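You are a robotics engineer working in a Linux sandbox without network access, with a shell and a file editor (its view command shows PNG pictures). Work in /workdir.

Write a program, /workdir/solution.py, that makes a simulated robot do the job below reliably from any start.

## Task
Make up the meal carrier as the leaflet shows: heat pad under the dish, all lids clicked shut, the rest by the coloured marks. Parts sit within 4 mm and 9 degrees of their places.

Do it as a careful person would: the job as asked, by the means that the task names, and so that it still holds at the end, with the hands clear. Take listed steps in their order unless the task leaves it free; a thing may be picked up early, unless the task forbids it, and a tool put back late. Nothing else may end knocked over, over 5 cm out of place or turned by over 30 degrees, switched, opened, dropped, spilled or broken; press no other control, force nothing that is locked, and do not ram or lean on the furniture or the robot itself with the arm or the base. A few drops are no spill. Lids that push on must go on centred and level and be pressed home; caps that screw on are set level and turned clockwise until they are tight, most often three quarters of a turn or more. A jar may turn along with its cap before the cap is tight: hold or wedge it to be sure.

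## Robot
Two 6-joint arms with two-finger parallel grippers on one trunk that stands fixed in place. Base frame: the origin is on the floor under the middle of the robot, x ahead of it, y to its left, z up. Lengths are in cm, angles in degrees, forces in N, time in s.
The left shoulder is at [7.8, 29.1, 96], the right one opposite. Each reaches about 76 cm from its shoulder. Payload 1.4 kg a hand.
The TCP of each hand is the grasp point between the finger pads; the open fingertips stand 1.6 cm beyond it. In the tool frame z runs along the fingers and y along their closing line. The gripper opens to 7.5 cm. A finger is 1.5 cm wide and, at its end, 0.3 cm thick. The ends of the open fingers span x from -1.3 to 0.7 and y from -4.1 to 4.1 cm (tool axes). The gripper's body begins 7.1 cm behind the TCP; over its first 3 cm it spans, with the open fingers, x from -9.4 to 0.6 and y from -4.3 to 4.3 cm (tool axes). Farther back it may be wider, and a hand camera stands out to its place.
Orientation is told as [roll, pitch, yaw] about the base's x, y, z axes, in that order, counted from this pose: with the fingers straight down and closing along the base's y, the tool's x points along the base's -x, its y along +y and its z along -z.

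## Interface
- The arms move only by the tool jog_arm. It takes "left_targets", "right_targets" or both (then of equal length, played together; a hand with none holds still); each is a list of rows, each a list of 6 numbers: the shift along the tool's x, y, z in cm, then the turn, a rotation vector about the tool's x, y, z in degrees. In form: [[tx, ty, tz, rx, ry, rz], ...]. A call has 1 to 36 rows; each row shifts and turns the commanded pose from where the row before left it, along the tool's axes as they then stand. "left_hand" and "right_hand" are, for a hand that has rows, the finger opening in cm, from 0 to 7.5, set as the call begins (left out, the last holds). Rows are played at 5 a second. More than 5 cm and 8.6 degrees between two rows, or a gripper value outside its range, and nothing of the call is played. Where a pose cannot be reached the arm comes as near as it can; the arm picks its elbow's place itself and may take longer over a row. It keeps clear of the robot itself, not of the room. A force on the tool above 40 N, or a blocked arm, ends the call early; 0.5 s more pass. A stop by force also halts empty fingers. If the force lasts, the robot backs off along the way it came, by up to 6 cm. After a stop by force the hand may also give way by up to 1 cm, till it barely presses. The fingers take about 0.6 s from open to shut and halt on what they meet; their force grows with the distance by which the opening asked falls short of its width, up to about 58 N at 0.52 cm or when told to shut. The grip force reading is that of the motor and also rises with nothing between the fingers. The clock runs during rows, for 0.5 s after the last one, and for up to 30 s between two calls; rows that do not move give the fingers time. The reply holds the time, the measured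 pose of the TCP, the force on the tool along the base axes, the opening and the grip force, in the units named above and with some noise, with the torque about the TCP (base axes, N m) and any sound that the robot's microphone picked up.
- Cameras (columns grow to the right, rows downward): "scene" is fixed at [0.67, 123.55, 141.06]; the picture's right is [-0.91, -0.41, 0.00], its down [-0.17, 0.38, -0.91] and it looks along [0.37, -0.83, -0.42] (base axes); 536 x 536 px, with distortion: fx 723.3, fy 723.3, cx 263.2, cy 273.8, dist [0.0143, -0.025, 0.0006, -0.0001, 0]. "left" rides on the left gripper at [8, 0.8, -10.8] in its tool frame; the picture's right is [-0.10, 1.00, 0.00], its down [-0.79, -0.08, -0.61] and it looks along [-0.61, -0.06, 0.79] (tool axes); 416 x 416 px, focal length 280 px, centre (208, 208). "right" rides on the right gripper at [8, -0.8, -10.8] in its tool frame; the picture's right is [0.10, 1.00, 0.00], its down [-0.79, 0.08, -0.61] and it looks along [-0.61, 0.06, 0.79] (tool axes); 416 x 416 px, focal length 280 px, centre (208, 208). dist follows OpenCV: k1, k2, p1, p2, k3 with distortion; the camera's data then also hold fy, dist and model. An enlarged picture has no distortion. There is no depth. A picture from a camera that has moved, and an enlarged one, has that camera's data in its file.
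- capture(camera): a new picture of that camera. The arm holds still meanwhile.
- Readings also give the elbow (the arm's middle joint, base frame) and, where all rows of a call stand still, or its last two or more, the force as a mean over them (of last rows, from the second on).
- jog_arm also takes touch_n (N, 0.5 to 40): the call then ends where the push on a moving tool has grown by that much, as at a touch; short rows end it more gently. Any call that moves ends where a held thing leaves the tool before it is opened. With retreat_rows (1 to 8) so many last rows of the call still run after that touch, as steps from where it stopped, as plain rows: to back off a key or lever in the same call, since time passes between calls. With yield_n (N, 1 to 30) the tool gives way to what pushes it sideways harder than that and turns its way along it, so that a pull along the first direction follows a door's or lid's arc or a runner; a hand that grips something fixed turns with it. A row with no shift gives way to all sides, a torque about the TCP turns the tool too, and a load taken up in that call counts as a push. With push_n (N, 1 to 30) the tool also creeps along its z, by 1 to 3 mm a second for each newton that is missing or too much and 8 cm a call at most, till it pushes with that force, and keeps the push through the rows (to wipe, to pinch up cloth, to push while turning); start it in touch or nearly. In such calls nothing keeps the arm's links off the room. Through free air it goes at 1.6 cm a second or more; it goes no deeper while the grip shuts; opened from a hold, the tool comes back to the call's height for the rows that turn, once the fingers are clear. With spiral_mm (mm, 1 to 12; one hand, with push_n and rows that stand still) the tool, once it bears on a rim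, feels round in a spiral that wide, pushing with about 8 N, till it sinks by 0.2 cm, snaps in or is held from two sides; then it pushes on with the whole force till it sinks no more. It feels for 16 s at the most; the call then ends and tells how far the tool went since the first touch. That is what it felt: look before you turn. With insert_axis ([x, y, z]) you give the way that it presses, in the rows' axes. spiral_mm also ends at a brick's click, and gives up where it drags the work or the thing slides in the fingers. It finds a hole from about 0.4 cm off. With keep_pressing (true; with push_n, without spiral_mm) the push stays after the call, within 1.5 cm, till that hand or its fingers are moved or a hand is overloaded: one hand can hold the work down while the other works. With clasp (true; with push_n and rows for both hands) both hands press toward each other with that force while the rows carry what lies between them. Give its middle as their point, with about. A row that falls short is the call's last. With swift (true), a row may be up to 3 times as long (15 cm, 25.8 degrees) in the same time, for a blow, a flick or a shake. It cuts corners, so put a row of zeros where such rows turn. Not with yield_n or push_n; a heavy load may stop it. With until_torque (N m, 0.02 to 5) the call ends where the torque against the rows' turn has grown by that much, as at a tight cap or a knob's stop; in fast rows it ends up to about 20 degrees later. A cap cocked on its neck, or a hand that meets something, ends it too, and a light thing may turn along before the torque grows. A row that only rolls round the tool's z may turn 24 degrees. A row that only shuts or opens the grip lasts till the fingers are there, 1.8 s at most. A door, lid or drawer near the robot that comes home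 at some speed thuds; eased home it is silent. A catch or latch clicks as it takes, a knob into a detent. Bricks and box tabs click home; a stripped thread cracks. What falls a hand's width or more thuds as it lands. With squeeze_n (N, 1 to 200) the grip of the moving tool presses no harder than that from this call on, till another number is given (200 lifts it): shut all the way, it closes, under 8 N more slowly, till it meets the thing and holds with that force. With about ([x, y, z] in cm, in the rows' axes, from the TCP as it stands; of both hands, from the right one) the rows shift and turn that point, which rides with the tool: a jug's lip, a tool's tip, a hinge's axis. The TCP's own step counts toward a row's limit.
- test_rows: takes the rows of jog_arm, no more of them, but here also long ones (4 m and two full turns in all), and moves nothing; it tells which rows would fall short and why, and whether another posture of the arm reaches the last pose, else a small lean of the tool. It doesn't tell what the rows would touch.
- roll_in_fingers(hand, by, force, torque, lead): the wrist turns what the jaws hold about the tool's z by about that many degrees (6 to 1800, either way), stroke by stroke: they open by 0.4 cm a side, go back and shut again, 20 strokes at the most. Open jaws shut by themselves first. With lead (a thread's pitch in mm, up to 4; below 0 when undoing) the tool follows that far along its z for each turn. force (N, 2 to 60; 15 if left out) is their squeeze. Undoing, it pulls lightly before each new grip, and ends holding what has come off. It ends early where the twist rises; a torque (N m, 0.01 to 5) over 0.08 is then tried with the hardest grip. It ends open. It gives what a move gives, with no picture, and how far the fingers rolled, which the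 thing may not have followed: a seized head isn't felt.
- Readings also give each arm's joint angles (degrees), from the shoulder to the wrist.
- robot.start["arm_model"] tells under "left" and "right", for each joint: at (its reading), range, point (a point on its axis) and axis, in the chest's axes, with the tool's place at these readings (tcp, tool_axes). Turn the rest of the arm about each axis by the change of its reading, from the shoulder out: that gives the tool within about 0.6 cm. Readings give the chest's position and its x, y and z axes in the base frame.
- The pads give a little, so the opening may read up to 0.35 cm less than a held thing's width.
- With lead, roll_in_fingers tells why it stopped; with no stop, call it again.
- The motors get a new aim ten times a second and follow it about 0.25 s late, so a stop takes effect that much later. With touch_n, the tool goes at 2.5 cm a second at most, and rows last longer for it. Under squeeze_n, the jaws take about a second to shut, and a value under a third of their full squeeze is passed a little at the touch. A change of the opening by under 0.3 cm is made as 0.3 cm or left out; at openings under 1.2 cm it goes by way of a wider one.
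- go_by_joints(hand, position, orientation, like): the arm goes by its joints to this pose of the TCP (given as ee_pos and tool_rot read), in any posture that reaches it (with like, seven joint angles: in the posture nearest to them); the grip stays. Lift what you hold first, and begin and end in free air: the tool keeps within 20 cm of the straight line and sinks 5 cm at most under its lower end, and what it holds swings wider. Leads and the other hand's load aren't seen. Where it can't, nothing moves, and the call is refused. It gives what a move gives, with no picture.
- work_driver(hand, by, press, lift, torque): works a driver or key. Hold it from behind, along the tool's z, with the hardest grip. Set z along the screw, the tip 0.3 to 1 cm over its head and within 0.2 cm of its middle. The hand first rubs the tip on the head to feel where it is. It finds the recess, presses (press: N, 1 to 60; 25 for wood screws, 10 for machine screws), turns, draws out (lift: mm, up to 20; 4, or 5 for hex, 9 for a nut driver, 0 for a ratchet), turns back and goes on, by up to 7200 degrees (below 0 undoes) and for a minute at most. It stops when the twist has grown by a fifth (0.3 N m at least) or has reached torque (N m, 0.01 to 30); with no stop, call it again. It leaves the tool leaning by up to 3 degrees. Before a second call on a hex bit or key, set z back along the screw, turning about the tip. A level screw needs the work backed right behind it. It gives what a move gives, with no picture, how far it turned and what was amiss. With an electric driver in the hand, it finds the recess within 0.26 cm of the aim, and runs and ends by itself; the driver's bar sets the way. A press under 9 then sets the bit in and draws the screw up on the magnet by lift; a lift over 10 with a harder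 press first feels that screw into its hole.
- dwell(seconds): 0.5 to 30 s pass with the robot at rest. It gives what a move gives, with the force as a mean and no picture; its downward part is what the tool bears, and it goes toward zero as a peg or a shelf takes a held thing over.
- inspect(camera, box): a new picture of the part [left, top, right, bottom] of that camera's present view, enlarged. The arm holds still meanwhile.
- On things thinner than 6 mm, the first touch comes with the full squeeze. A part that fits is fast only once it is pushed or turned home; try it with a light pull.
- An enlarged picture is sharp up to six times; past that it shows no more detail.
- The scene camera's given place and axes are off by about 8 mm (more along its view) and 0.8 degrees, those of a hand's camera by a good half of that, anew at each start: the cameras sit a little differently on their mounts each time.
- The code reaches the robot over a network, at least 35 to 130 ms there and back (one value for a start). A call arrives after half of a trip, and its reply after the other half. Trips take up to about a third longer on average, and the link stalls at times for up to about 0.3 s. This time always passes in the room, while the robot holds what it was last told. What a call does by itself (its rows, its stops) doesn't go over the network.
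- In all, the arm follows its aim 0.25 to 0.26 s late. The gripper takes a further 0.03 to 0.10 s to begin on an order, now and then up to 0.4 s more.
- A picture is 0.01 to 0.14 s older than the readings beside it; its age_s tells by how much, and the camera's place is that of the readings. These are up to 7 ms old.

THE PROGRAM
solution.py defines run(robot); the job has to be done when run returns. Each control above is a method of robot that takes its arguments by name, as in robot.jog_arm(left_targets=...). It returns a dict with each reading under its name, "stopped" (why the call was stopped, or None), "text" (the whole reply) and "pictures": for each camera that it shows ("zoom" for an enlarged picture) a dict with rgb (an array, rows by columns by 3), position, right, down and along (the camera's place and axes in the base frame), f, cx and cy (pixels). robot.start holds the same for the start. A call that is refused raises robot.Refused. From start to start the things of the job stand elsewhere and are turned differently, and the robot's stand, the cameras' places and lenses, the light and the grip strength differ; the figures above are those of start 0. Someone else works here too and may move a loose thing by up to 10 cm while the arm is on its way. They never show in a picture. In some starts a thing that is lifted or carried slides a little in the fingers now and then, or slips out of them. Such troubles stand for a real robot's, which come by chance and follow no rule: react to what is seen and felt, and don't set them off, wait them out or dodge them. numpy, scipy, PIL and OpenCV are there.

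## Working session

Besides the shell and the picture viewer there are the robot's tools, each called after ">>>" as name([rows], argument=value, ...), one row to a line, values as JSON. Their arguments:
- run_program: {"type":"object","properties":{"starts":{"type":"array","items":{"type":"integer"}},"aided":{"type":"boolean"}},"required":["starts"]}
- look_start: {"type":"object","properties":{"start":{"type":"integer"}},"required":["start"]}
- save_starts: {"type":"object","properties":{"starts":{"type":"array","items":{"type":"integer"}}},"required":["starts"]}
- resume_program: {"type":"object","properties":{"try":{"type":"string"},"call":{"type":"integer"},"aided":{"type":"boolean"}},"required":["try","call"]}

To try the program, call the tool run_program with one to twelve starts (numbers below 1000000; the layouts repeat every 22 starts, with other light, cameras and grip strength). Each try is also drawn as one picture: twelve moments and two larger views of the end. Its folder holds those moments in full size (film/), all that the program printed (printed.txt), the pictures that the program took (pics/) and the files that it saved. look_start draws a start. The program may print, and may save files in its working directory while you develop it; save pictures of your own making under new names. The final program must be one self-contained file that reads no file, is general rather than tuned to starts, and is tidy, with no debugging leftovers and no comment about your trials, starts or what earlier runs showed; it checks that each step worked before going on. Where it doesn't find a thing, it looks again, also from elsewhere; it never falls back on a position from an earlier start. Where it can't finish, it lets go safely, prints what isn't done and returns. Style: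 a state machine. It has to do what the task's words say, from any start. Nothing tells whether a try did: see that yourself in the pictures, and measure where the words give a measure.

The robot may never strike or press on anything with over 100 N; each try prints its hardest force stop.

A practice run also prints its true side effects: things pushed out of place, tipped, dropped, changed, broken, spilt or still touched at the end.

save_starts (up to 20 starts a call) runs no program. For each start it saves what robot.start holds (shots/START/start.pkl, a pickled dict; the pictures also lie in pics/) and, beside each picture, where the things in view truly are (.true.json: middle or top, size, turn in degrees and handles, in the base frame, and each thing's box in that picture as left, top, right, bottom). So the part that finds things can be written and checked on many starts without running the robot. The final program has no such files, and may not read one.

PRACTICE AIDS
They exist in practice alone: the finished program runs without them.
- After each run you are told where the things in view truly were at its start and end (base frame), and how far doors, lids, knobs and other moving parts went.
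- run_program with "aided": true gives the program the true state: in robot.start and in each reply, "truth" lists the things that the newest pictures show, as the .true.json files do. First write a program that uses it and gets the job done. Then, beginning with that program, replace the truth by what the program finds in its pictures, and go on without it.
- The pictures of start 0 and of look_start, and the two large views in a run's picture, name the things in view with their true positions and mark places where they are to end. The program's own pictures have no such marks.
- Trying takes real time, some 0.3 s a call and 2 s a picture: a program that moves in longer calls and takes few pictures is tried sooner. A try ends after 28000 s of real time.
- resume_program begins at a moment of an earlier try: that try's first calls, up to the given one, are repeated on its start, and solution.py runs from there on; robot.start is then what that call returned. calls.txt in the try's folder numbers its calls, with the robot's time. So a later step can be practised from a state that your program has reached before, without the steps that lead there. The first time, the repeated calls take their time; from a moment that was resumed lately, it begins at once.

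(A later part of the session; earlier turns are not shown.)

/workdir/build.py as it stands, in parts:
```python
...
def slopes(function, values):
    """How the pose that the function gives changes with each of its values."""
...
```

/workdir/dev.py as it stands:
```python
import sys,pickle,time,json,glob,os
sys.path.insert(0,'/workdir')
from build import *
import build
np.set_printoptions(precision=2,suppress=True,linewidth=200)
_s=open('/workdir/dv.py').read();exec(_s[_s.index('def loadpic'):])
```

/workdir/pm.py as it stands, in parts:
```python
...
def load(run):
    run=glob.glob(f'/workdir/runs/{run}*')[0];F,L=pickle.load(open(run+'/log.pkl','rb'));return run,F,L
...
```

```bash
cd /workdir && cat > lg.py <<'E'
import sys,re,glob
# lg.py run first last [width]
run=glob.glob(f'/workdir/runs/{sys.argv[1]}*')[0];a=int(sys.argv[2]);b=int(sys.argv[3]) if len(sys.argv)>3 else 9999;n=0
for l in open(run+'/log.txt'):
    m=re.match(r'\[(\d+) ',l)
    if m: n=int(m.group(1))
    if a<=n<=b:
        l=re.sub(r' sag .*','',l);l=re.sub(r' r=\d+','',l);l=re.sub(r'(?<![\d])0\.','.',l);l=re.sub(r' +',' ',l).replace('[ ','[').replace(' ]',']')
        print(l.rstrip()[:170])
E
python3 lg.py 020_start1 64 175; tail -12 runs/020_start1/log.txt | cut -c1-200
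```

```text
[65 t=118] approach heat pad
 fit@67 heat pad 92/95 d [-. .31 .05 .02 .02 .29] at [11.75 28.16 -3.2] lean .6
[67 t=145] grasp heat pad
 settle 12 calls [-.35 .11 -.4] -> [-.21 -.06 -.37 -.33 .68 -.63]
[82 t=169] lift heat pad
 fit@84 heat pad 77/81 d [.02 .39 .04 .6 1.52 .18] at [11.23 28.61 -1.78] lean 3.1
[84 t=171] carry heat pad
[86 t=182] aim heat pad
 fit@87 heat pad 172/175 d [-.01 .04 .02 .23 1.08 .08] at [-.73 10.38 1.17] lean 1.1
 settle 2 calls [-.27 -.08 -1.17] -> [-.21 -.01 -.51 -.1 .8 .04]
 settle 2 calls [-.41 -.01 -3.11] -> [-.02 .01 -.57 -.09 .47 -.01]
[92 t=190] insert heat pad
[93 t=192] release heat pad
 rise 2.70 -> [-.07 .02 2.13] F [3. 1. .] w 5.92
[95 t=195] check heat pad
 fit@96 heat pad 122/126 d [-.15 -.13 -.01 -.05 .09 .09] at [-1.15 10.17 -3.01] lean .1
 fit@96 heat pad 123/126 d [.01 -.05 .01 -.18 -.52 .11] at [-1.16 10.19 -3.] lean .4
== dish try 1 left cost .42 tilt 20 twist 0 depth 1.4
[97 t=195] approach dish
 fit@99 dish 138/165 d [-.02 .04 -.03 .01 .07 .25] at [-9.02 28.11 -3.1] lean .4
[99 t=202] grasp dish
 settle 6 calls [-.04 -.03 .14] -> [.05 -.03 -.12 -.45 -.35 -.24]
[108 t=216] lift dish
 fit@110 dish 102/117 d [. . -.01 .42 -.25 .42] at [-9.88 27.87 -1.66] lean 1.7
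[110 t=218] carry dish
[111 t=223] aim dish
 fit@112 dish 260/306 d [-. -.06 -.02 -.46 .04 -.29] at [-.97 9.83 1.11] lean 1.7
 settle 7 calls [-.03 .47 -1.11] -> [-.04 .03 -.29 .22 -.59 -.05]
[120 t=234] insert dish
 creep from [-.15 -.03 .8] to [.06 -.04 .01] z -1.23 F [2. . -2.]
 creep from [.06 -.04 .47] to [.14 -.08 .29] z -1.41 F [5. -1. -.]
[123 t=239] release dish
 rise 3.15 -> [.13 -.04 3.37] F [4. -. 1.] w 1.18
[125 t=243] check dish
 fit@126 dish 245/294 d [.14 -.06 .02 .1 .23 .04] at [-.86 10.24 -1.38] lean .3
 fit@126 dish 246/294 d [. .03 .04 .25 -.1 -.01] at [-.86 10.24 -1.38] lean .3
== dish lid try 1 left cost 1.50 tilt 10 twist 0 depth .6
[127 t=243] approach dish lid
 fit@129 dish lid 148/178 d [-.04 .17 -.07 -.01 -.29 -.14] at [2.23 28.25 -3.2] lean .3
[129 t=250] grasp dish lid
 settle 1 calls [.08 -.02 -.19] -> [.13 .03 -.21 -.32 .17 .24]
[133 t=257] lift dish lid
 fit@135 dish lid 108/121 d [-.04 .05 -.04 -.04 .2 -.16] at [1.96 28.22 -1.72] lean .8
[135 t=259] carry dish lid
[137 t=270] aim dish lid
 fit@138 dish lid 187/248 d [-.05 -.03 -.07 -.53 -1.08 -.] at [-.76 10.18 4.4] lean 1.6
 fit@138 dish 88/99 d [.02 . .01 .14 -.04 .05] at [-.84 10.25 -1.39] lean .1
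 settle 4 calls [-.09 .06 -1.24] -> [.02 -.02 -.46 -.31 -.08 .09]
[143 t=278] insert dish lid
 creep from [-.13 -.02 .62] to [-.01 .04 .31] z 2.62 F [5. . 1.]
[145 t=282] release dish lid
 rise 3.03 -> [-.03 -.03 2.8] F [1. 1. -2.] w 2.14
[147 t=285] check dish lid
 fit@148 dish lid 266/368 d [.01 . -.03 -.59 -.02 .06] at [-.83 10.24 2.58] lean .5
 fit@148 dish lid 265/368 d [.03 -.04 -.03 -1.37 -.74 .18] at [-.83 10.24 2.59] lean .5
[149 t=285] press dish lid
 settle 3 calls [-.01 -.33 -3.4] -> [-.05 -.04 -.33 -.59 -.43 .08]
 ! 154 None ['the right forearm leant on something, up to 6 N', 'heard: snap']
 rise 1.50 -> [-.13 .02 1.61] F [2. -. -.] w 3.04
 fit@162 dish lid 270/367 d [-.03 -. -.13 -.02 -.18 .04] at [-.86 10.24 2.46] lean .5
== cup try 1 right cost .28 tilt 35 twist 0 depth 2.6
[164 t=312] approach cup
 fit@166 cup 154/164 d [.27 .05 -.12 -.03 .11 -2.87] at [6.14 -41.26 -3.39] lean .1
[166 t=317] grasp cup
 settle 3 calls [-.76 .49 -.69] -> [-.13 -.05 -.13 .03 .08 -.14]
[172 t=329] lift cup
 fit@174 cup 94/123 d [.14 .06 -.12 -.05 .69 .25] at [5.71 -41.21 -2.34] lean 1.8
[174 t=331] carry cup
[175 t=337] aim cup
 fit@176 cup 179/240 d [.05 .03 -.58 .52 -.8 -.23] at [8.83 -12.47 1.85] lean 1.7
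 settle 3 calls [-.03 -.03 -1.85] -> [.02 -.03 -.38 -.37 -.24 -1.99]
  File "/workdir/build.py", line 817, in play
    reply = self.robot.jog_arm(**{self.hand + "_targets": [row for row, _ in batch]}, **options)
  File "/workdir/harness.py", line 11, in g
    s.n+=1;rep=f(**kw);s.t=rep.get('time_s',s.t)
               ~^^^^^^
           ~~~~~~~~~~~~^^
Refused: 35 is not a number from 1 to 30
END 352 662.7 739 tries 11111211000000000000 not done 13
```

```bash
cd /workdir && python3 lg.py 020_start2 152; python3 lg.py 020_start3 290
```

```text
[152 t=295] carry cup
[153 t=300] aim cup
 fit@154 cup 146/227 d [-.03 -.04 .07 .49 -1.96 -.22] at [8.69 -12.42 2.18] lean 2.8
 settle 1 calls [.11 -.08 -2.18] -> [.03 -.04 -.51 -.03 .08 -.11]
[156 t=303] insert cup
 creep from [.02 -.05 .8] to [.03 .01 -.02] z -1.06 F [-3. -2. -.]
 creep from [.03 .01 1.6] to [-.04 -.05 .1] z -2.56 F [-4. -1. -.]
[159 t=309] release cup
 rise 4.60 -> [-.04 -.06 3.66] F [5. 3. .] w 5.92
[161 t=313] check cup
 fit@162 cup 228/269 d [-.1 -.09 -.03 .15 .04 .34] at [8.7 -12.59 -2.63] lean .2
 fit@162 cup 233/269 d [-.07 -.04 -.07 .7 -.74 -2.19] at [8.69 -12.58 -2.63] lean .3
== custard pot try 1 left cost .66 tilt 35 twist 0 depth 2.2
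[164 t=320] approach custard pot
 fit@166 custard pot 111/169 d [.19 -.11 .03 -.05 .23 1.99] at [-2.31 -24.91 -3.27] lean .0
[166 t=327] grasp custard pot
 settle 0 calls [-.07 -.01 -.15] -> [-.05 -.04 -.15 .14 .18 -.15]
[169 t=334] lift custard pot
 fit@171 custard pot 91/108 d [.09 -.09 .08 -.3 .5 -.34] at [-2.82 -24.37 -3.05] lean 2.2
[171 t=336] carry custard pot
[172 t=342] aim custard pot
 fit@173 custard pot 57/146 d [-.53 .25 .54 4.28 4.82 -1.84] at [8.36 -2.62 2.56] lean 6.4
[174 t=342] let_go custard pot
 rise 6.00 -> [-.03 .13 5.41] F [3. . -1.] w 6.7
[176 t=347] find custard pot
UNFINISHED the custard pot was not found
END 176 347.4 340 tries 11111000000000000000 not done 16
[291 t=558] lift cup lid
 fit@293 cup lid 104/136 d [-.01 -.02 .06 -.32 .57 .07] at [5.9 -32.94 -.87] lean .3
[293 t=560] carry cup lid
[294 t=565] aim cup lid
 fit@295 cup lid 172/227 d [.16 .07 -.06 -.05 -.51 .32] at [8.79 -12.1 6.55] lean .4
 fit@295 cup 156/204 d [.02 -.04 -.03 -.09 .02 .29] at [8.9 -12.41 -2.63] lean .1
 settle 2 calls [.11 -.3 -1.18] -> [-.01 -.03 -.62 -.06 -.14 .25]
[298 t=568] insert cup lid
 creep from [.07 -.04 .8] to [.06 .02 .29] z 4.77 F [3. 3. 2.]
[302 t=576] release cup lid
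 rise 3.73 -> [.11 -.01 3.67] F [10. 5. 2.] w 6.73
[304 t=580] check cup lid
 fit@305 cup lid 238/355 d [-.12 .05 -. .1 -.09 .12] at [8.79 -12.36 4.77] lean .1
 fit@305 cup lid 240/355 d [-.18 .02 -. .16 -.78 .57] at [8.79 -12.36 4.77] lean .1
[306 t=580] press cup lid
 settle 2 calls [.14 .08 -2.78] -> [.04 .05 -.3 .06 -.21 .05]
Traceback (most recent call last):
 File "/workdir/harness.py", line 85, in go
 try: state=state()
 ~~~~~^^
 File "/workdir/build.py", line 1647, in press
 arm.stay(20, push_n=force, insert_axis=(-arm.tool[2, :3]).tolist())
 ~~~~~~~~^^^^^^^^^^^^^^^^^^^^^^^^^^^^^^^^^^^^^^^^^^^^^^^^^^^^^^^^^^^
 File "/workdir/build.py", line 826, in stay
 self.play([self.command] * rows, **options)
 ~~~~~~~~~^^^^^^^^^^^^^^^^^^^^^^^^^^^^^^^^^^
 File "/workdir/build.py", line 817, in play
 reply = self.robot.jog_arm(**{self.hand + "_targets": [row for row, _ in batch]}, **options)
 File "/workdir/harness.py", line 11, in g
 s.n+=1;rep=f(**kw);s.t=rep.get('time_s',s.t)
 ~^^^^^^
Refused: 35 is not a number from 1 to 30
END 312 594.8 578 tries 11111221000000000000 not done 13
```

```bash
cd /workdir && cat > tx.py <<'E'
import sys,re,pm,collections
for r in sys.argv[1:]:
    run,F,L=pm.load(r);seen=[]
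    for n,k,kw,rep in L:
        if k in('capture','inspect'): continue
        ex=[l for l in rep['text'].split('\n') if not re.match(r'(left_|right_|time_s|chest )',l) and l.strip()]
        if ex or 'push_n' in kw:
            h='left' if 'left_targets' in kw or kw.get('hand')=='left' else 'right'
            print(r,n,k,h,{a:b for a,b in kw.items() if a in('push_n','spiral_mm')},[e[:200] for e in ex],rep[h+'_ee_pos'],rep.get(h+'_mean force',rep[h+'_ft_force']))
E
python3 tx.py 020_start1 020_start2 020_start3 | cut -c1-260 | head -60; S=520 C=3 python3 pm.py 020_start2 171:cus 173:cus 174:cus 020_start3 305:cup\ l 306:cup\ l 296:cup\ l
```

```text
020_start1 1 jog_arm left {} ["left joints allow a turn about the tool's z of: [130.0, -120.0]"] [35.13, 28.07, 99.82] [2.4, -0.9, -1.0]
020_start1 3 jog_arm left {} ["left joints allow a turn about the tool's z of: [130.0, -110.0]"] [34.92, 11.87, 100.12] [0.0, 0.9, -0.8]
020_start1 5 jog_arm left {} ["left joints allow a turn about the tool's z of: [110.0, -130.0]"] [45.51, 25.17, 93.08] [-0.2, -1.0, -0.6]
020_start1 7 jog_arm left {} ["left joints allow a turn about the tool's z of: [100.0, -140.0]"] [51.67, 21.67, 91.61] [-0.2, 1.8, 0.4]
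020_start1 9 jog_arm left {} ["left joints allow a turn about the tool's z of: [110.0, -130.0]"] [45.03, 11.12, 90.93] [-1.8, 2.1, -0.4]
020_start1 11 jog_arm left {} ["left joints allow a turn about the tool's z of: [50.0, -190.0]"] [41.87, 20.39, 90.99] [-0.9, -1.4, -1.0]
020_start1 13 jog_arm left {} ["left joints allow a turn about the tool's z of: [40.0, -200.0]"] [46.92, 28.04, 92.63] [-2.4, -1.1, -0.8]
020_start1 15 jog_arm left {} ["left joints allow a turn about the tool's z of: [150.0, -90.0]"] [42.37, 17.62, 92.63] [-0.7, 2.2, -1.1]
020_start1 17 jog_arm left {} ["left joints allow a turn about the tool's z of: [40.0, -20.0]"] [57.8, 35.6, 90.06] [-11.2, -2.6, -3.8]
020_start1 19 jog_arm left {} ["left joints allow a turn about the tool's z of: [40.0, -10.0]"] [58.9, 36.68, 90.85] [-4.6, -0.9, -0.2]
020_start1 21 jog_arm left {} ["left joints allow a turn about the tool's z of: [40.0, 0.0]"] [58.78, 37.53, 89.3] [7.9, 1.8, 1.1]
020_start1 23 jog_arm left {} ["left joints allow a turn about the tool's z of: [90.0, -150.0]"] [38.77, 46.68, 95.57] [-1.9, -1.2, -1.8]
020_start1 25 jog_arm left {} ["left joints allow a turn about the tool's z of: [100.0, -130.0]"] [48.72, 45.42, 95.07] [2.2, 2.1, 0.8]
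020_start1 27 jog_arm left {} ["left joints allow a turn about the tool's z of: [80.0, -150.0]"] [51.79, 54.56, 95.3] [5.1, 1.6, 2.0]
020_start1 29 jog_arm left {} ["left joints allow a turn about the tool's z of: [30.0, -200.0]"] [45.85, 52.28, 94.27] [-2.0, 0.2, -0.7]
020_start1 31 jog_arm left {} ["left joints allow a turn about the tool's z of: [120.0, -140.0]"] [21.87, 42.29, 106.47] [-0.5, -1.4, 0.0]
020_start1 32 jog_arm right {} ["right joints allow a turn about the tool's z of: [120.0, -130.0]"] [34.94, -28.01, 99.86] [3.5, -0.9, 0.2]
020_start1 34 jog_arm right {} ["right joints allow a turn about the tool's z of: [110.0, -130.0]"] [34.93, -11.96, 99.92] [0.1, -1.7, -1.5]
020_start1 36 jog_arm right {} ["right joints allow a turn about the tool's z of: [100.0, -140.0]"] [35.0, 0.25, 100.13] [0.7, -1.0, -0.9]
020_start1 38 jog_arm right {} ["right joints allow a turn about the tool's z of: [90.0, -10.0]"] [43.21, 6.36, 93.95] [-2.6, -2.2, -0.5]
020_start1 40 jog_arm right {} ["right joints allow a turn about the tool's z of: [100.0, -140.0]"] [50.81, 10.17, 92.94] [-8.6, -6.5, -2.2]
020_start1 42 jog_arm right {} ["right joints allow a turn about the tool's z of: [100.0, -140.0]"] [38.85, 12.76, 90.36] [4.2, 4.6, -0.1]
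020_start1 44 jog_arm right {} ["right joints allow a turn about the tool's z of: [150.0, -90.0]"] [37.97, 8.44, 91.5] [-9.4, -10.2, -3.3]
020_start1 46 jog_arm right {} ["right joints allow a turn about the tool's z of: [10.0, -90.0]"] [46.05, 4.27, 92.49] [2.2, 1.7, -0.3]
020_start1 48 jog_arm right {} ["right joints allow a turn about the tool's z of: [50.0, -10.0]"] [36.94, 8.6, 92.47] [7.8, 8.0, 2.3]
020_start1 50 jog_arm right {} ["right joints allow a turn about the tool's z of: [150.0, -80.0]"] [53.8, -3.67, 91.2] [-10.4, -4.2, -4.5]
020_start1 52 jog_arm right {} ["right joints allow a turn about the tool's z of: [30.0, -80.0]"] [55.08, -3.45, 90.62] [-2.8, 0.0, -0.9]
020_start1 54 jog_arm right {} ["right joints allow a turn about the tool's z of: [10.0, -80.0]"] [55.92, -3.8, 90.55] [-6.0, -2.3, -2.8]
020_start1 56 jog_arm right {} ["right joints allow a turn about the tool's z of: [90.0, -150.0]"] [37.92, -13.28, 96.01] [1.4, 1.9, 0.8]
020_start1 58 jog_arm right {} ["right joints allow a turn about the tool's z of: [80.0, -150.0]"] [47.18, -12.96, 94.25] [-6.0, -2.4, -3.9]
020_start1 60 jog_arm right {} ["right joints allow a turn about the tool's z of: [110.0, -130.0]"] [51.11, -22.01, 95.41] [4.5, 1.4, 2.2]
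020_start1 62 jog_arm right {} ["right joints allow a turn about the tool's z of: [150.0, -90.0]"] [45.19, -19.63, 95.43] [0.8, -0.5, 1.1]
020_start1 64 jog_arm right {} ["right joints allow a turn about the tool's z of: [140.0, -110.0]"] [27.88, -41.49, 105.67] [6.7, 13.6, -2.3]
020_start1 66 jog_arm left {} ["left joints allow a turn about the tool's z of: [30.0, -50.0]"] [59.97, 45.33, 81.64] [-10.3, 0.7, -1.0]
020_start1 68 jog_arm left {} ["left joints allow a turn about the tool's z of: [30.0, -50.0]"] [60.56, 45.22, 79.72] [-1.6, 1.0, 1.0]
020_start1 69 jog_arm left {} ["left joints allow a turn about the tool's z of: [30.0, -50.0]"] [60.48, 45.33, 79.71] [-11.3, -0.9, 1.3]
020_start1 70 jog_arm left {} ["left joints allow a turn about the tool's z of: [20.0, -50.0]"] [60.49, 45.33, 79.72] [-6.0, 0.8, 1.5]
020_start1 71 jog_arm left {} ["left joints allow a turn about the tool's z of: [20.0, -50.0]"] [60.5, 45.31, 79.72] [-3.2, -0.7, 0.8]
020_start1 72 jog_arm left {} ["left joints allow a turn about the tool's z of: [30.0, -50.0]"] [60.46, 45.32, 79.71] [9.6, 0.1, 2.2]
020_start1 73 jog_arm left {} ["left joints allow a turn about the tool's z of: [20.0, -50.0]"] [60.44, 45.43, 79.74] [1.7, 0.0, 1.4]
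020_start1 74 jog_arm left {} ["left joints allow a turn about the tool's z of: [20.0, -50.0]"] [60.47, 45.38, 79.76] [4.7, 0.3, 2.0]
020_start1 75 jog_arm left {} ["left joints allow a turn about the tool's z of: [20.0, -50.0]", 'the right forearm leant on something, up to 4 N'] [60.65, 45.65, 79.98] [-17.5, -0.6, 0.0]
020_start1 76 jog_arm left {} ["left joints allow a turn about the tool's z of: [20.0, -50.0]", 'the right forearm leant on something, up to 4 N'] [60.59, 45.79, 79.79] [-5.3, -0.4, 1.8]
020_start1 77 jog_arm left {} ["left joints allow a turn about the tool's z of: [20.0, -50.0]", 'the right forearm leant on something, up to 4 N'] [60.55, 45.68, 79.8] [2.7, 0.2, 2.3]
020_start1 78 jog_arm left {} ["left joints allow a turn about the tool's z of: [30.0, -50.0]", 'the right forearm leant on something, up to 5 N'] [60.5, 45.62, 79.73] [5.9, -2.0, 2.2]
020_start1 79 jog_arm left {} ["left joints allow a turn about the tool's z of: [30.0, -50.0]", 'the right forearm leant on something, up to 5 N'] [60.47, 45.68, 79.7] [-5.9, -1.1, 1.4]
020_start1 80 jog_arm left {} ["left joints allow a turn about the tool's z of: [30.0, -50.0]", 'the right forearm leant on something, up to 5 N'] [60.48, 45.68, 79.7] [-5.6, -1.1, 0.7]
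020_start1 81 jog_arm left {} ["left joints allow a turn about the tool's z of: [30.0, -50.0]", 'the right forearm leant on something, up to 4 N'] [60.44, 45.73, 79.98] [-7.25, -1.31, 1.06]
020_start1 82 jog_arm left {} ["left joints allow a turn about the tool's z of: [30.0, -50.0]", 'the right forearm leant on something, up to 4 N'] [60.44, 45.74, 79.98] [-2.1, -0.98, 1.88]
020_start1 83 jog_arm left {} ["left joints allow a turn about the tool's z of: [20.0, -50.0]", 'the right forearm leant on something, up to 4 N'] [60.06, 46.05, 81.35] [-9.0, -1.8, -1.7]
020_start1 85 jog_arm left {} ["left joints allow a turn about the tool's z of: [30.0, -210.0]", 'the right forearm leant on something, up to 5 N'] [48.63, 25.97, 84.85] [-11.6, -1.0, -1.0]
020_start1 86 jog_arm left {} ["left joints allow a turn about the tool's z of: [20.0, -220.0]", 'the right forearm leant on something, up to 4 N'] [47.84, 24.11, 83.45] [0.9, 0.5, -1.3]
020_start1 89 jog_arm left {} ["left joints allow a turn about the tool's z of: [20.0, -220.0]", 'the right forearm leant on something, up to 4 N'] [47.53, 24.01, 82.3] [2.5, 0.5, -2.0]
020_start1 90 jog_arm left {} ["left joints allow a turn about the tool's z of: [20.0, -220.0]", 'the right forearm leant on something, up to 4 N'] [47.93, 24.0, 82.85] [1.1, 1.6, -2.5]
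020_start1 91 jog_arm left {} ["left joints allow a turn about the tool's z of: [20.0, -220.0]", 'the right forearm leant on something, up to 4 N'] [47.68, 24.02, 80.26] [-2.6, 0.4, -1.8]
020_start1 92 jog_arm left {} ["left joints allow a turn about the tool's z of: [20.0, -220.0]", 'the right forearm leant on something, up to 4 N'] [47.79, 23.99, 80.33] [4.0, 1.2, -1.0]
020_start1 93 jog_arm left {} ["left joints allow a turn about the tool's z of: [20.0, -220.0]", 'the right forearm leant on something, up to 4 N'] [47.41, 23.95, 79.31] [0.1, 0.8, -2.1]
020_start1 94 jog_arm left {} ["left joints allow a turn about the tool's z of: [20.0, -220.0]", 'the right forearm leant on something, up to 4 N'] [47.38, 23.94, 79.26] [-2.41, 0.8, 0.68]
020_start1 95 jog_arm left {} ["left joints allow a turn about the tool's z of: [20.0, -220.0]", 'the right forearm leant on something, up to 4 N'] [47.33, 23.98, 81.36] [3.2, 0.9, 0.0]
020_start1 98 jog_arm left {} ["left joints allow a turn about the tool's z of: [100.0, -140.0]", 'the right forearm leant on something, up to 5 N'] [38.79, 38.88, 84.39] [-0.2, -0.8, -1.9]Traceback (most recent call last):
  File "/workdir/tx.py", line 9, in <module>
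    print(r,n,k,h,{a:b for a,b in kw.items() if a in('push_n','spiral_mm')},[e[:200] for e in ex],rep[h+'_ee_pos'],rep.get(h+'_mean force',rep[h+'_ft_force']))
    ~~~~~^^^^^^^^^^^^^^^^^^^^^^^^^^^^^^^^^^^^^^^^^^^^^^^^^^^^^^^^^^^^^^^^^^^^^^^^^^^^^^^^^^^^^^^^^^^^^^^^^^^^^^^^^^^^^^^^^^^^^^^^^^^^^^^^^^^^^^^^^^^^^^^^^^^^^^
BrokenPipeError: [Errno 32] Broken pipe
```

View /workdir/pics/m.png

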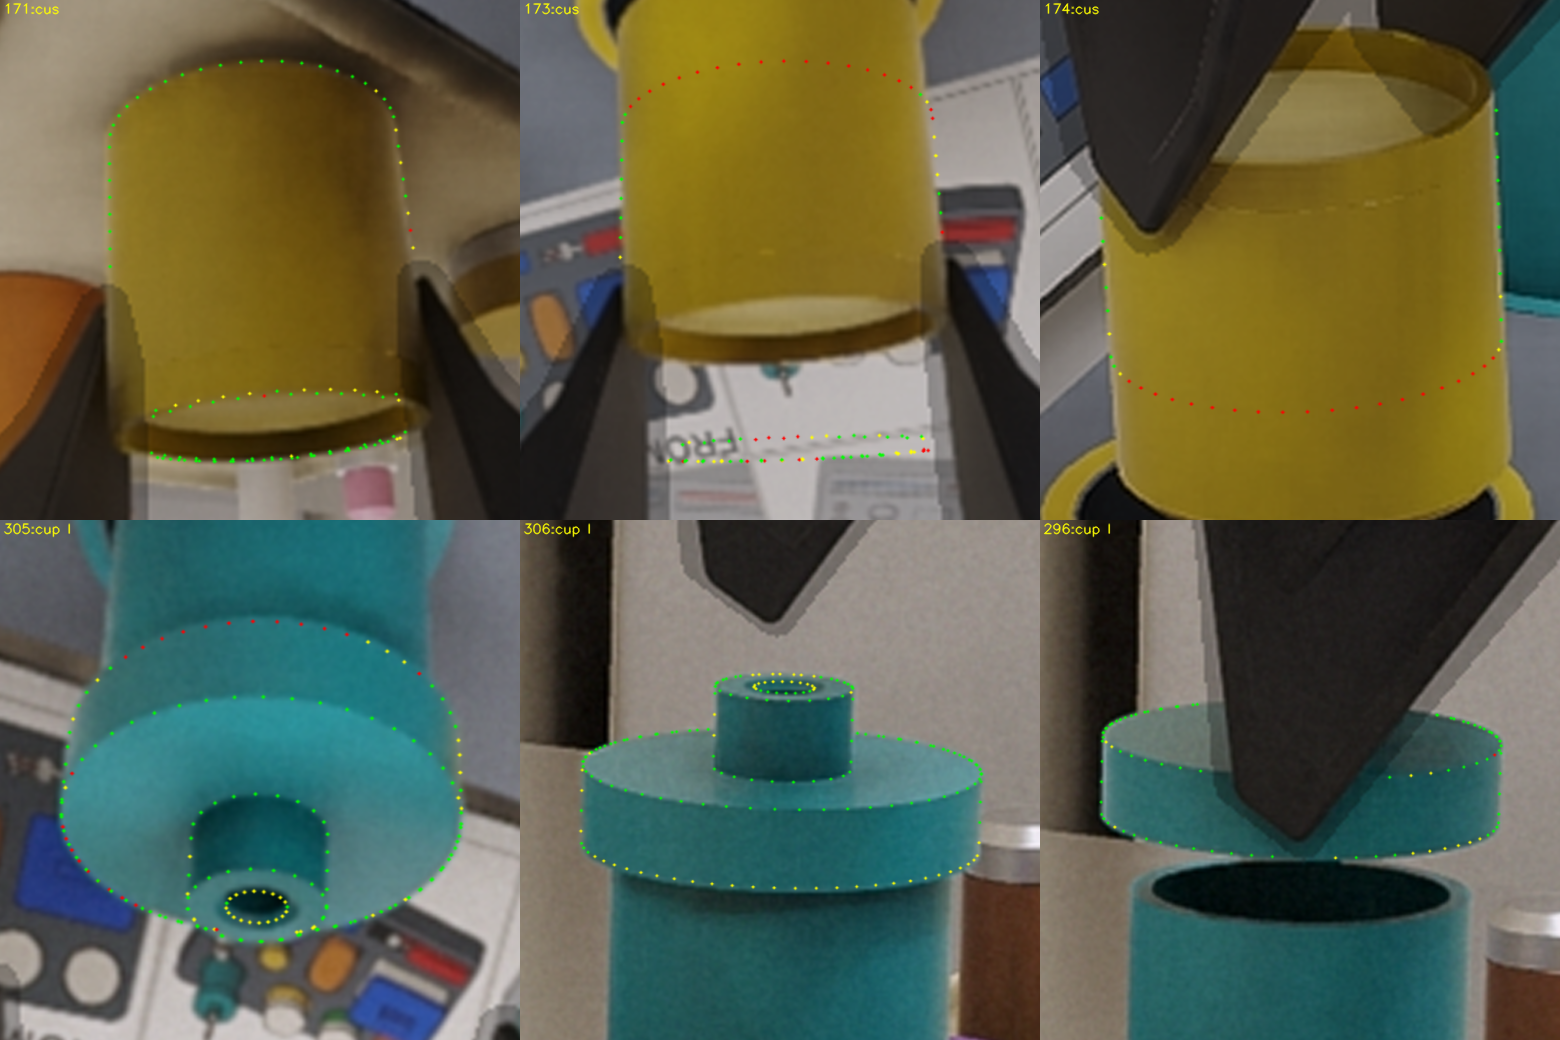

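```bash
cd /workdir && cat > tx.py <<'E'
import sys,re,pm,collections
for r in sys.argv[1:]:
    run,F,L=pm.load(r);last=None
    for n,k,kw,rep in L:
        if k in('capture','inspect'): continue
        ex=[l for l in rep['text'].split('\n') if not re.match(r'(left_|right_|time_s|chest |left joints allow|right joints allow)',l) and l.strip()]
        key=[re.sub(r'\d+','',e) for e in ex]
        if key!=last and ex or 'push_n' in kw:
            h='left' if 'left_targets' in kw or kw.get('hand')=='left' else 'right'
            print(r,n,h,*[f'{a}={b}' for a,b in kw.items() if a in('push_n','spiral_mm')],[e[:200] for e in ex],rep[h+'_ee_pos'],rep.get(h+'_mean force',rep[h+'_ft_force']))
        last=key
E
python3 tx.py 020_start1 020_start2 020_start3 017_start1 017_start2 017_start3| cut -c1-220 | head -50; python3 - <<'E'
import pm
run,F,L=pm.load('020_start1')
for n,k,kw,rep in L:
    if n in(62,64,66,70,74,75,76,100,150,162): print(n,rep.get('time_s'),rep.get('right_ee_pos'),rep.get('right_joint angles'),rep.get('right_elbow'),rep.get('right_ft_force'))
E
```

```text
020_start1 75 left ['the right forearm leant on something, up to 4 N'] [60.65, 45.65, 79.98] [-17.5, -0.6, 0.0]
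020_start1 104 left ['the right forearm leant on something, up to 4 N'] [39.12, 38.71, 81.31] [2.2, 1.6, -2.1]
020_start1 111 left ['the right forearm leant on something, up to 5 N'] [47.21, 19.84, 86.19] [1.3, 0.5, -4.3]
020_start1 128 left ['the right forearm leant on something, up to 4 N'] [50.77, 43.97, 83.03] [1.8, 0.2, 0.1]
020_start1 136 left ['the right forearm leant on something, up to 5 N'] [48.28, 28.17, 89.11] [13.6, -1.0, -0.6]
020_start1 144 left ['the right forearm leant on something, up to 4 N'] [47.96, 25.45, 86.2] [-5.8, 2.3, -1.8]
020_start1 154 left push_n=24 ['the right forearm leant on something, up to 6 N', 'heard: snap'] [48.64, 25.15, 84.75] [1.6, -0.35, 16.95]
020_start1 155 left ['the right forearm leant on something, up to 4 N'] [48.63, 25.16, 84.83] [-3.4, 0.0, 20.0]
020_start1 165 right ['the right forearm leant on something, up to 9 N'] [52.61, -25.96, 88.23] [1.1, -1.7, 0.3]
020_start1 191 right ['the right forearm leant on something, up to 14 N'] [27.5, -42.18, 105.04] [7.1, 13.5, -3.3]
020_start1 233 right ['the right forearm leant on something, up to 13 N'] [26.71, -42.01, 105.32] [9.0, 13.6, -0.2]
020_start1 350 right push_n=24 [] [59.23, 6.0, 86.52] [2.6, 1.28, 6.39]
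020_start1 351 right push_n=30 [] [61.45, 7.63, 84.39] [0.97, 0.03, 12.58]
020_start2 132 left push_n=24 ['heard: snap'] [47.54, 18.7, 84.52] [4.02, -0.09, 16.94]
020_start3 137 left push_n=24 ['heard: snap'] [51.18, 14.89, 84.6] [5.78, -1.28, 16.03]
020_start3 310 right push_n=24 [] [63.48, -6.19, 85.66] [2.95, 1.28, 5.85]
020_start3 311 right push_n=30 [] [66.28, -5.18, 83.52] [0.76, -0.01, 12.15]
017_start1 74 left ['stopped in row 21 (left hand): the held thing left the tool; the commanded pose is now the measured one'] [55.31, 37.12, 85.11] [-0.4, 0.0, -0.3]
62 111.1 [45.19, -19.63, 95.43] [14.2, 22.2, 0.0, 83.4, 57.4, 81.2, -28.8] [17.59, -27.12, 120.51] [0.8, -0.5, 1.1]
64 118.1 [27.88, -41.49, 105.67] [-35.2, -17.7, 0.0, 103.6, 68.3, 74.7, -16.1] [1.1, -26.5, 121.11] [6.7, 13.6, -2.3]
66 145.3 [27.89, -41.44, 105.7] [-35.3, -17.6, 0.0, 103.5, 68.5, 74.3, -16.1] [1.09, -26.5, 121.2] [5.9, 15.2, -4.4]
70 151.0 [27.9, -41.43, 105.7] [-35.3, -17.6, 0.0, 103.4, 68.5, 74.3, -16.1] [1.09, -26.5, 121.2] [5.2, 14.2, -4.0]
74 156.8 [27.9, -41.43, 105.7] [-35.3, -17.6, 0.0, 103.4, 68.6, 74.3, -16.1] [1.09, -26.5, 121.2] [6.1, 13.9, -3.1]
75 158.2 [27.9, -41.43, 105.7] [-35.3, -17.6, 0.0, 103.4, 68.6, 74.3, -16.1] [1.09, -26.5, 121.2] [5.8, 12.8, -3.7]
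76 159.6 [27.89, -41.43, 105.71] [-35.3, -17.6, 0.0, 103.4, 68.6, 74.3, -16.1] [1.09, -26.5, 121.2] [5.5, 13.6, -2.8]
100 205.1 [27.81, -41.42, 105.72] [-35.4, -17.5, 0.0, 103.2, 68.9, 74.4, -16.1] [1.23, -26.6, 121.2] [5.8, 12.6, -2.6]
150 286.9 [27.73, -41.4, 105.75] [-35.4, -17.5, 0.0, 103.1, 69.3, 74.5, -16.0] [1.23, -26.6, 121.2] [6.9, 13.1, -1.4]
162 None None None None None
```

View /workdir/runs/020_start1/film.png

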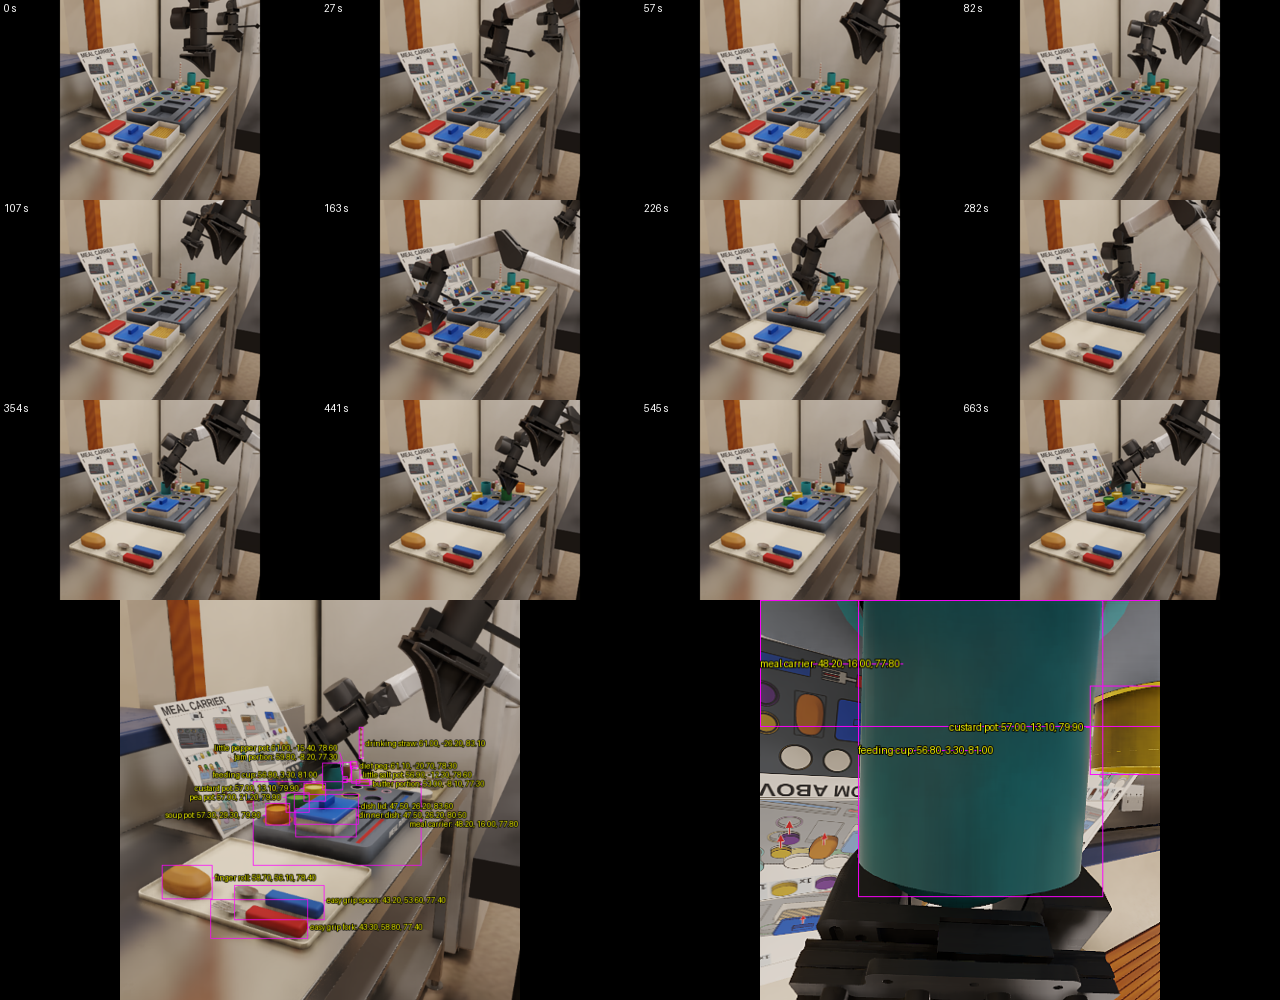

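```bash
cd /workdir && cat > k2.py <<'E'
from dev import *
import pm
for r in ('020_start1','020_start2','020_start3'):
    run,F,L=pm.load(r);L={n:(k,kw,rep) for n,k,kw,rep in L};D={'left':[],'right':[]}
    for f in glob.glob(run+'/ck*.pkl'):
        n=int(f.split('ck')[-1][:-4]);job,name=pickle.load(open(f,'rb'));a=job.arm
        if a is None or L[n][0]!='jog_arm' or a.hand+'_targets' not in L[n][1]: continue
        rep=L[n][2];J=slopes(a.kin.forward,a.motors)
        w=np.r_[np.array(rep[a.hand+'_ft_force'])*.01*180/np.pi,rep[a.hand+'_torque']]
        D[a.hand].append(np.r_[J.T@w,np.radians(a.command-a.motors),a.motors[2]-a.kin.straight])
    for h,d in D.items():
        d=np.array(d)
        if len(d)<5: continue
        d=d[d[:,12]>35] if (d[:,12]>35).sum()>4 else d
        print(r,h,len(d),[('%.0f'%np.polyfit(d[:,6+i],d[:,i],1)[0],'%.2f'%np.corrcoef(d[:,6+i],d[:,i])[0,1]) for i in range(6)])
for s in (0,1,2,3,4,5):
    S=pickle.load(open(f'shots/{s}/start.pkl','rb'));print(s,S['left_ee_pos'],S['right_ee_pos'])
E
python3 k2.py; python3 lg.py 020_start1 183 345 | grep -v "fit@.*carrier\|leant" | grep -v "rise\|grasp\|carry\|release\|lift"
```

```text
020_start1 left 37 [('-45', '-0.74'), ('-18', '-0.16'), ('-135', '-0.66'), ('2', '0.02'), ('-7', '-0.20'), ('-1', '-0.05')]
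020_start1 right 13 [('-38', '-0.44'), ('-10', '-0.07'), ('-20', '-0.06'), ('-56', '-0.27'), ('-13', '-0.23'), ('0', '0.01')]
020_start2 left 17 [('-22', '-0.44'), ('-74', '-0.62'), ('-62', '-0.46'), ('4', '0.06'), ('-8', '-0.45'), ('-8', '-0.28')]
020_start2 right 5 [('-91', '-0.90'), ('42', '0.71'), ('-123', '-0.78'), ('169', '0.66'), ('-68', '-0.52'), ('12', '0.46')]
020_start3 left 24 [('-38', '-0.51'), ('-18', '-0.12'), ('-103', '-0.66'), ('30', '0.29'), ('-17', '-0.49'), ('-19', '-0.39')]
020_start3 right 24 [('-67', '-0.74'), ('28', '0.12'), ('-221', '-0.76'), ('54', '0.22'), ('35', '0.50'), ('-21', '-0.75')]
0 [29.21, 16.14, 101.09] [27.45, -44.52, 98.25]
1 [29.25, 26.74, 98.48] [29.56, -39.77, 98.18]
2 [28.63, 17.01, 98.53] [28.07, -43.34, 98.27]
3 [29.08, 17.01, 98.51] [27.01, -44.65, 98.24]
4 [30.88, 30.05, 98.41] [29.67, -39.9, 98.11]
5 [28.8, 17.66, 101.34] [27.93, -43.09, 98.13]
[188 t=358] check cup
 fit@189 cup 264/306 d [.1 -. -.03 .25 .13 -.38] at [8.9 -12.5 -2.63] lean .3
 fit@189 cup 267/306 d [-.13 -.02 -.03 .71 -.24 -2.59] at [8.89 -12.49 -2.63] lean .4
== custard pot try 1 left cost .53 tilt 25 twist 0 depth 2.2
[191 t=366] approach custard pot
 fit@193 custard pot 121/169 d [.08 -.25 .14 -.17 .05 8.04] at [-2.4 -25.03 -3.15] lean .2
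 settle 1 calls [.15 -.08 -.01] -> [.05 -.09 -.04 .1 .39 -.27]
 fit@199 custard pot 67/113 d [.28 -.34 -.79 4.15 3.26 .03] at [-2.41 -24.92 -3.05] lean 6.5
[200 t=389] aim custard pot
 fit@201 custard pot 96/152 d [-.62 .22 .71 -1.89 -3.7 .] at [7.9 -2.78 1.81] lean 3.7
 settle 1 calls [.9 -.12 -1.81] -> [.02 .02 -.53 -. .27 -.1]
[203 t=392] insert custard pot
 creep from [-.17 -.02 .8] to [.05 -.03 .06] z -1.26 F [-8. 3. -2.]
 creep from [.05 -.03 1.24] to [-. . .18] z -2.32 F [-4. 2. -1.]
[208 t=402] check custard pot
 fit@209 custard pot 170/241 d [.02 .1 -.02 -.1 .19 -.09] at [8.82 -2.8 -2.22] lean .2
 fit@209 custard pot 170/243 d [-.06 .1 .08 -.49 .65 1.66] at [8.74 -2.8 -2.25] lean 1.1
== pea pot try 1 right cost .15 tilt 25 twist 0 depth .0
[211 t=410] approach pea pot
 fit@213 pea pot 147/156 d [.29 .08 -.13 -.03 . -5.01] at [-2.12 -41.2 -3.42] lean .1
 settle 2 calls [-.49 .52 -.45] -> [-. . .01 -.21 -.33 -.18]
 fit@220 pea pot 80/105 d [.33 .03 -.17 -.42 .04 -1.34] at [-2.15 -41.18 -2.07] lean .7
[221 t=433] aim pea pot
 fit@222 pea pot 110/171 d [-.09 -.24 .16 -.37 -.16 -.28] at [-4.04 -8.87 1.83] lean .8
 settle 2 calls [.24 .67 -1.83] -> [-.06 -.13 -.3 -.2 .15 -.01]
[225 t=437] insert pea pot
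[230 t=446] check pea pot
 fit@231 pea pot 239/318 d [.01 .17 -. .07 -.04 -.3] at [-3.79 -8.03 -.] lean .1
 fit@231 pea pot 239/318 d [-.06 -.03 -.06 .03 -.05 -.78] at [-3.79 -8.03 -.] lean .1
== pea pot try 2 left cost .51 tilt 20 twist 0 depth 2.2
[233 t=454] approach pea pot
 fit@235 pea pot 127/169 d [-. -.01 .04 -.03 -.01 .14] at [-3.8 -8.04 .03] lean .1
 settle 1 calls [-.22 -.12 -.13] -> [-.01 .03 -.15 .27 -.1 .68]
 fit@241 pea pot 76/108 d [.16 -.04 -.2 .44 .29 .55] at [-3.77 -8.01 1.44] lean 1.2
[242 t=474] aim pea pot
 fit@243 pea pot 88/171 d [.4 -.14 -.78 .9 4.24 2.35] at [9.2 5.08 .7] lean 4.3
 settle 9 calls [-.4 .22 -.7] -> [.05 -. -.5 .17 .17 .12]
[253 t=488] insert pea pot
 creep from [-.11 .04 .8] to [.05 .02 .21] z -.79 F [-1. -1. -2.]
 creep from [.05 .02 .8] to [.36 -.05 .66] z -.93 F [. -1. .]
[257 t=496] aim pea pot
 fit@258 pea pot 78/171 d [-.38 .06 .04 .68 4.71 -.22] at [8.82 5.31 1.01] lean 4.7
 settle 8 calls [-.02 -.01 -1.01] -> [-.01 .04 -.4 -.04 .22 -.96]
[267 t=510] insert pea pot
 creep from [-.22 -.02 .8] to [.15 -.07 .65] z -.74 F [-3. . -.]
 creep from [.15 -.07 .8] to [.36 -.14 .77] z -.78 F [2. . -.]
[271 t=518] aim pea pot
 fit@272 pea pot 84/148 d [-.68 .16 .63 -.24 -1.39 -2.04] at [8.51 5.38 1.68] lean 1.6
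 settle 2 calls [.29 -.08 -1.68] -> [.02 .05 -.49 -.2 .24 -.38]
[275 t=522] insert pea pot
 creep from [-.08 -.05 .8] to [.19 -.07 .26] z -.83 F [4. -. -2.]
 creep from [.19 -.07 .8] to [.03 .01 -.05] z -1.67 F [. 1. -3.]
 creep from [.03 .01 .83] to [.08 .02 .12] z -2.38 F [2. -. -2.]
[281 t=534] check pea pot
 fit@282 pea pot 171/263 d [-.08 .07 -.04 .05 .19 -.34] at [8.72 5.37 -2.24] lean .2
 fit@282 pea pot 175/263 d [-.17 .04 .14 -.48 .15 -1.03] at [8.7 5.36 -2.24] lean .4
== soup pot try 1 left cost .68 tilt 35 twist 0 depth 2.2
[283 t=534] approach soup pot
 fit@285 soup pot 136/169 d [.11 -.32 .09 -.06 .05 1.48] at [-2.31 -33.3 -3.18] lean .2
 settle 2 calls [-.38 .05 -.69] -> [-.07 .06 .08 .08 -.24 -.13]
 fit@292 soup pot 71/109 d [.09 -.11 .02 -.32 .19 -.42] at [-2.51 -33.24 -1.83] lean .9
[294 t=563] aim soup pot
 fit@295 soup pot 80/141 d [-.46 -.01 .12 .95 .95 -.48] at [8.3 13.67 1.63] lean 1.6
 settle 6 calls [.5 -.17 -1.63] -> [-.05 .02 -.62 .19 .15 -.4]
[302 t=573] insert soup pot
 creep from [.01 -. .8] to [.13 .05 .72] z -.23 F [7. -2. 4.]
[305 t=579] aim soup pot
 fit@306 soup pot 83/151 d [-.12 -.01 .12 -.29 3.76 .55] at [8.99 13.5 1.64] lean 3.7
 settle 2 calls [-.19 -. -1.64] -> [-.01 .05 -.47 .04 .4 -.22]
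[309 t=583] insert soup pot
 creep from [-.07 -.1 .8] to [-.07 -.05 .64] z -.43 F [-2. 1. .]
 creep from [-.07 -.05 .8] to [-.06 -.05 .79] z -.44 F [-1. 2. 2.]
[313 t=591] aim soup pot
 fit@314 soup pot 70/134 d [.2 .03 -.12 .17 -4. -.41] at [9.01 13.43 1.23] lean 4.0
 settle 2 calls [-.21 .07 -1.23] -> [-.03 .04 -.35 .08 .12 .16]
[317 t=596] insert soup pot
 creep from [-.16 -.07 .8] to [-.01 .07 -.02] z -1.33 F [-. -. -2.]
 creep from [-.01 .07 1.17] to [. .08 .34] z -2.16 F [-2. . -.]
[322 t=606] check soup pot
 fit@323 soup pot 195/268 d [.03 .1 .04 .07 .29 .51] at [8.83 13.6 -2.16] lean .3
 fit@323 soup pot 198/267 d [-.03 .05 -.01 .17 .53 .11] at [8.77 13.63 -2.17] lean .9
== cup lid try 1 right cost 2.11 tilt 35 twist 0 depth .6
[325 t=612] approach cup lid
 fit@327 cup lid 129/159 d [.07 .06 -.13 -.07 .14 -1.7] at [5.94 -32.93 -3.38] lean .2
 settle 1 calls [-.25 .21 -.22] -> [-.07 -.01 -.21 -.44 .39 -.43]
 fit@333 cup lid 106/135 d [.1 .01 .02 -.3 .38 -.33] at [6.44 -32.83 -1.39] lean .3
[334 t=632] aim cup lid
 fit@335 cup lid 160/225 d [.16 .12 -.08 .04 -.22 -.57] at [9.03 -12.64 6.43] lean .4
 fit@335 cup 150/184 d [.01 -.01 -.02 .14 .09 .15] at [8.91 -12.51 -2.62] lean .2
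 settle 2 calls [-.11 .12 -1.05] -> [.05 . -.34 .39 -.62 1.51]
[338 t=636] insert cup lid
 creep from [-.15 -.05 .54] to [.16 .13 .28] z 4.76 F [-5. -3. -1.]
[343 t=645] check cup lid
 fit@344 cup lid 269/363 d [-.05 .04 -.01 -.01 -.19 .23] at [8.87 -12.49 4.77] lean .2
 fit@344 cup lid 274/364 d [-.21 -.1 .02 .31 -.76 1.81] at [8.87 -12.5 4.77] lean .2
[345 t=645] press cup lid
 settle 3 calls [-.52 -.38 -4.03] -> [.05 .07 -.22 .25 -.15 .18]
Traceback (most recent call last):
 File "/workdir/harness.py", line 85, in go
 try: state=state()
 ~~~~~^^
 File "/workdir/build.py", line 1647, in press
 arm.stay(20, push_n=force, insert_axis=(-arm.tool[2, :3]).tolist())
 ~~~~~~~~^^^^^^^^^^^^^^^^^^^^^^^^^^^^^^^^^^^^^^^^^^^^^^^^^^^^^^^^^^^
 File "/workdir/build.py", line 826, in stay
 self.play([self.command] * rows, **options)
 ~~~~~~~~~^^^^^^^^^^^^^^^^^^^^^^^^^^^^^^^^^^
 File "/workdir/build.py", line 817, in play
 reply = self.robot.jog_arm(**{self.hand + "_targets": [row for row, _ in batch]}, **options)
 File "/workdir/harness.py", line 11, in g
 s.n+=1;rep=f(**kw);s.t=rep.get('time_s',s.t)
 ~^^^^^^
Refused: 35 is not a number from 1 to 30
END 352 662.7 739 tries 11111211000000000000 not done 13
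```

```bash
cd /workdir && S=390 C=4 python3 pm.py 020_start1 199:cus 201:cus 202:cus 210:cus 243:pea 244:pea 259:pea 232:pea 295:soup 296:soup 315:soup 324:soup
```

```text
(no output)
```

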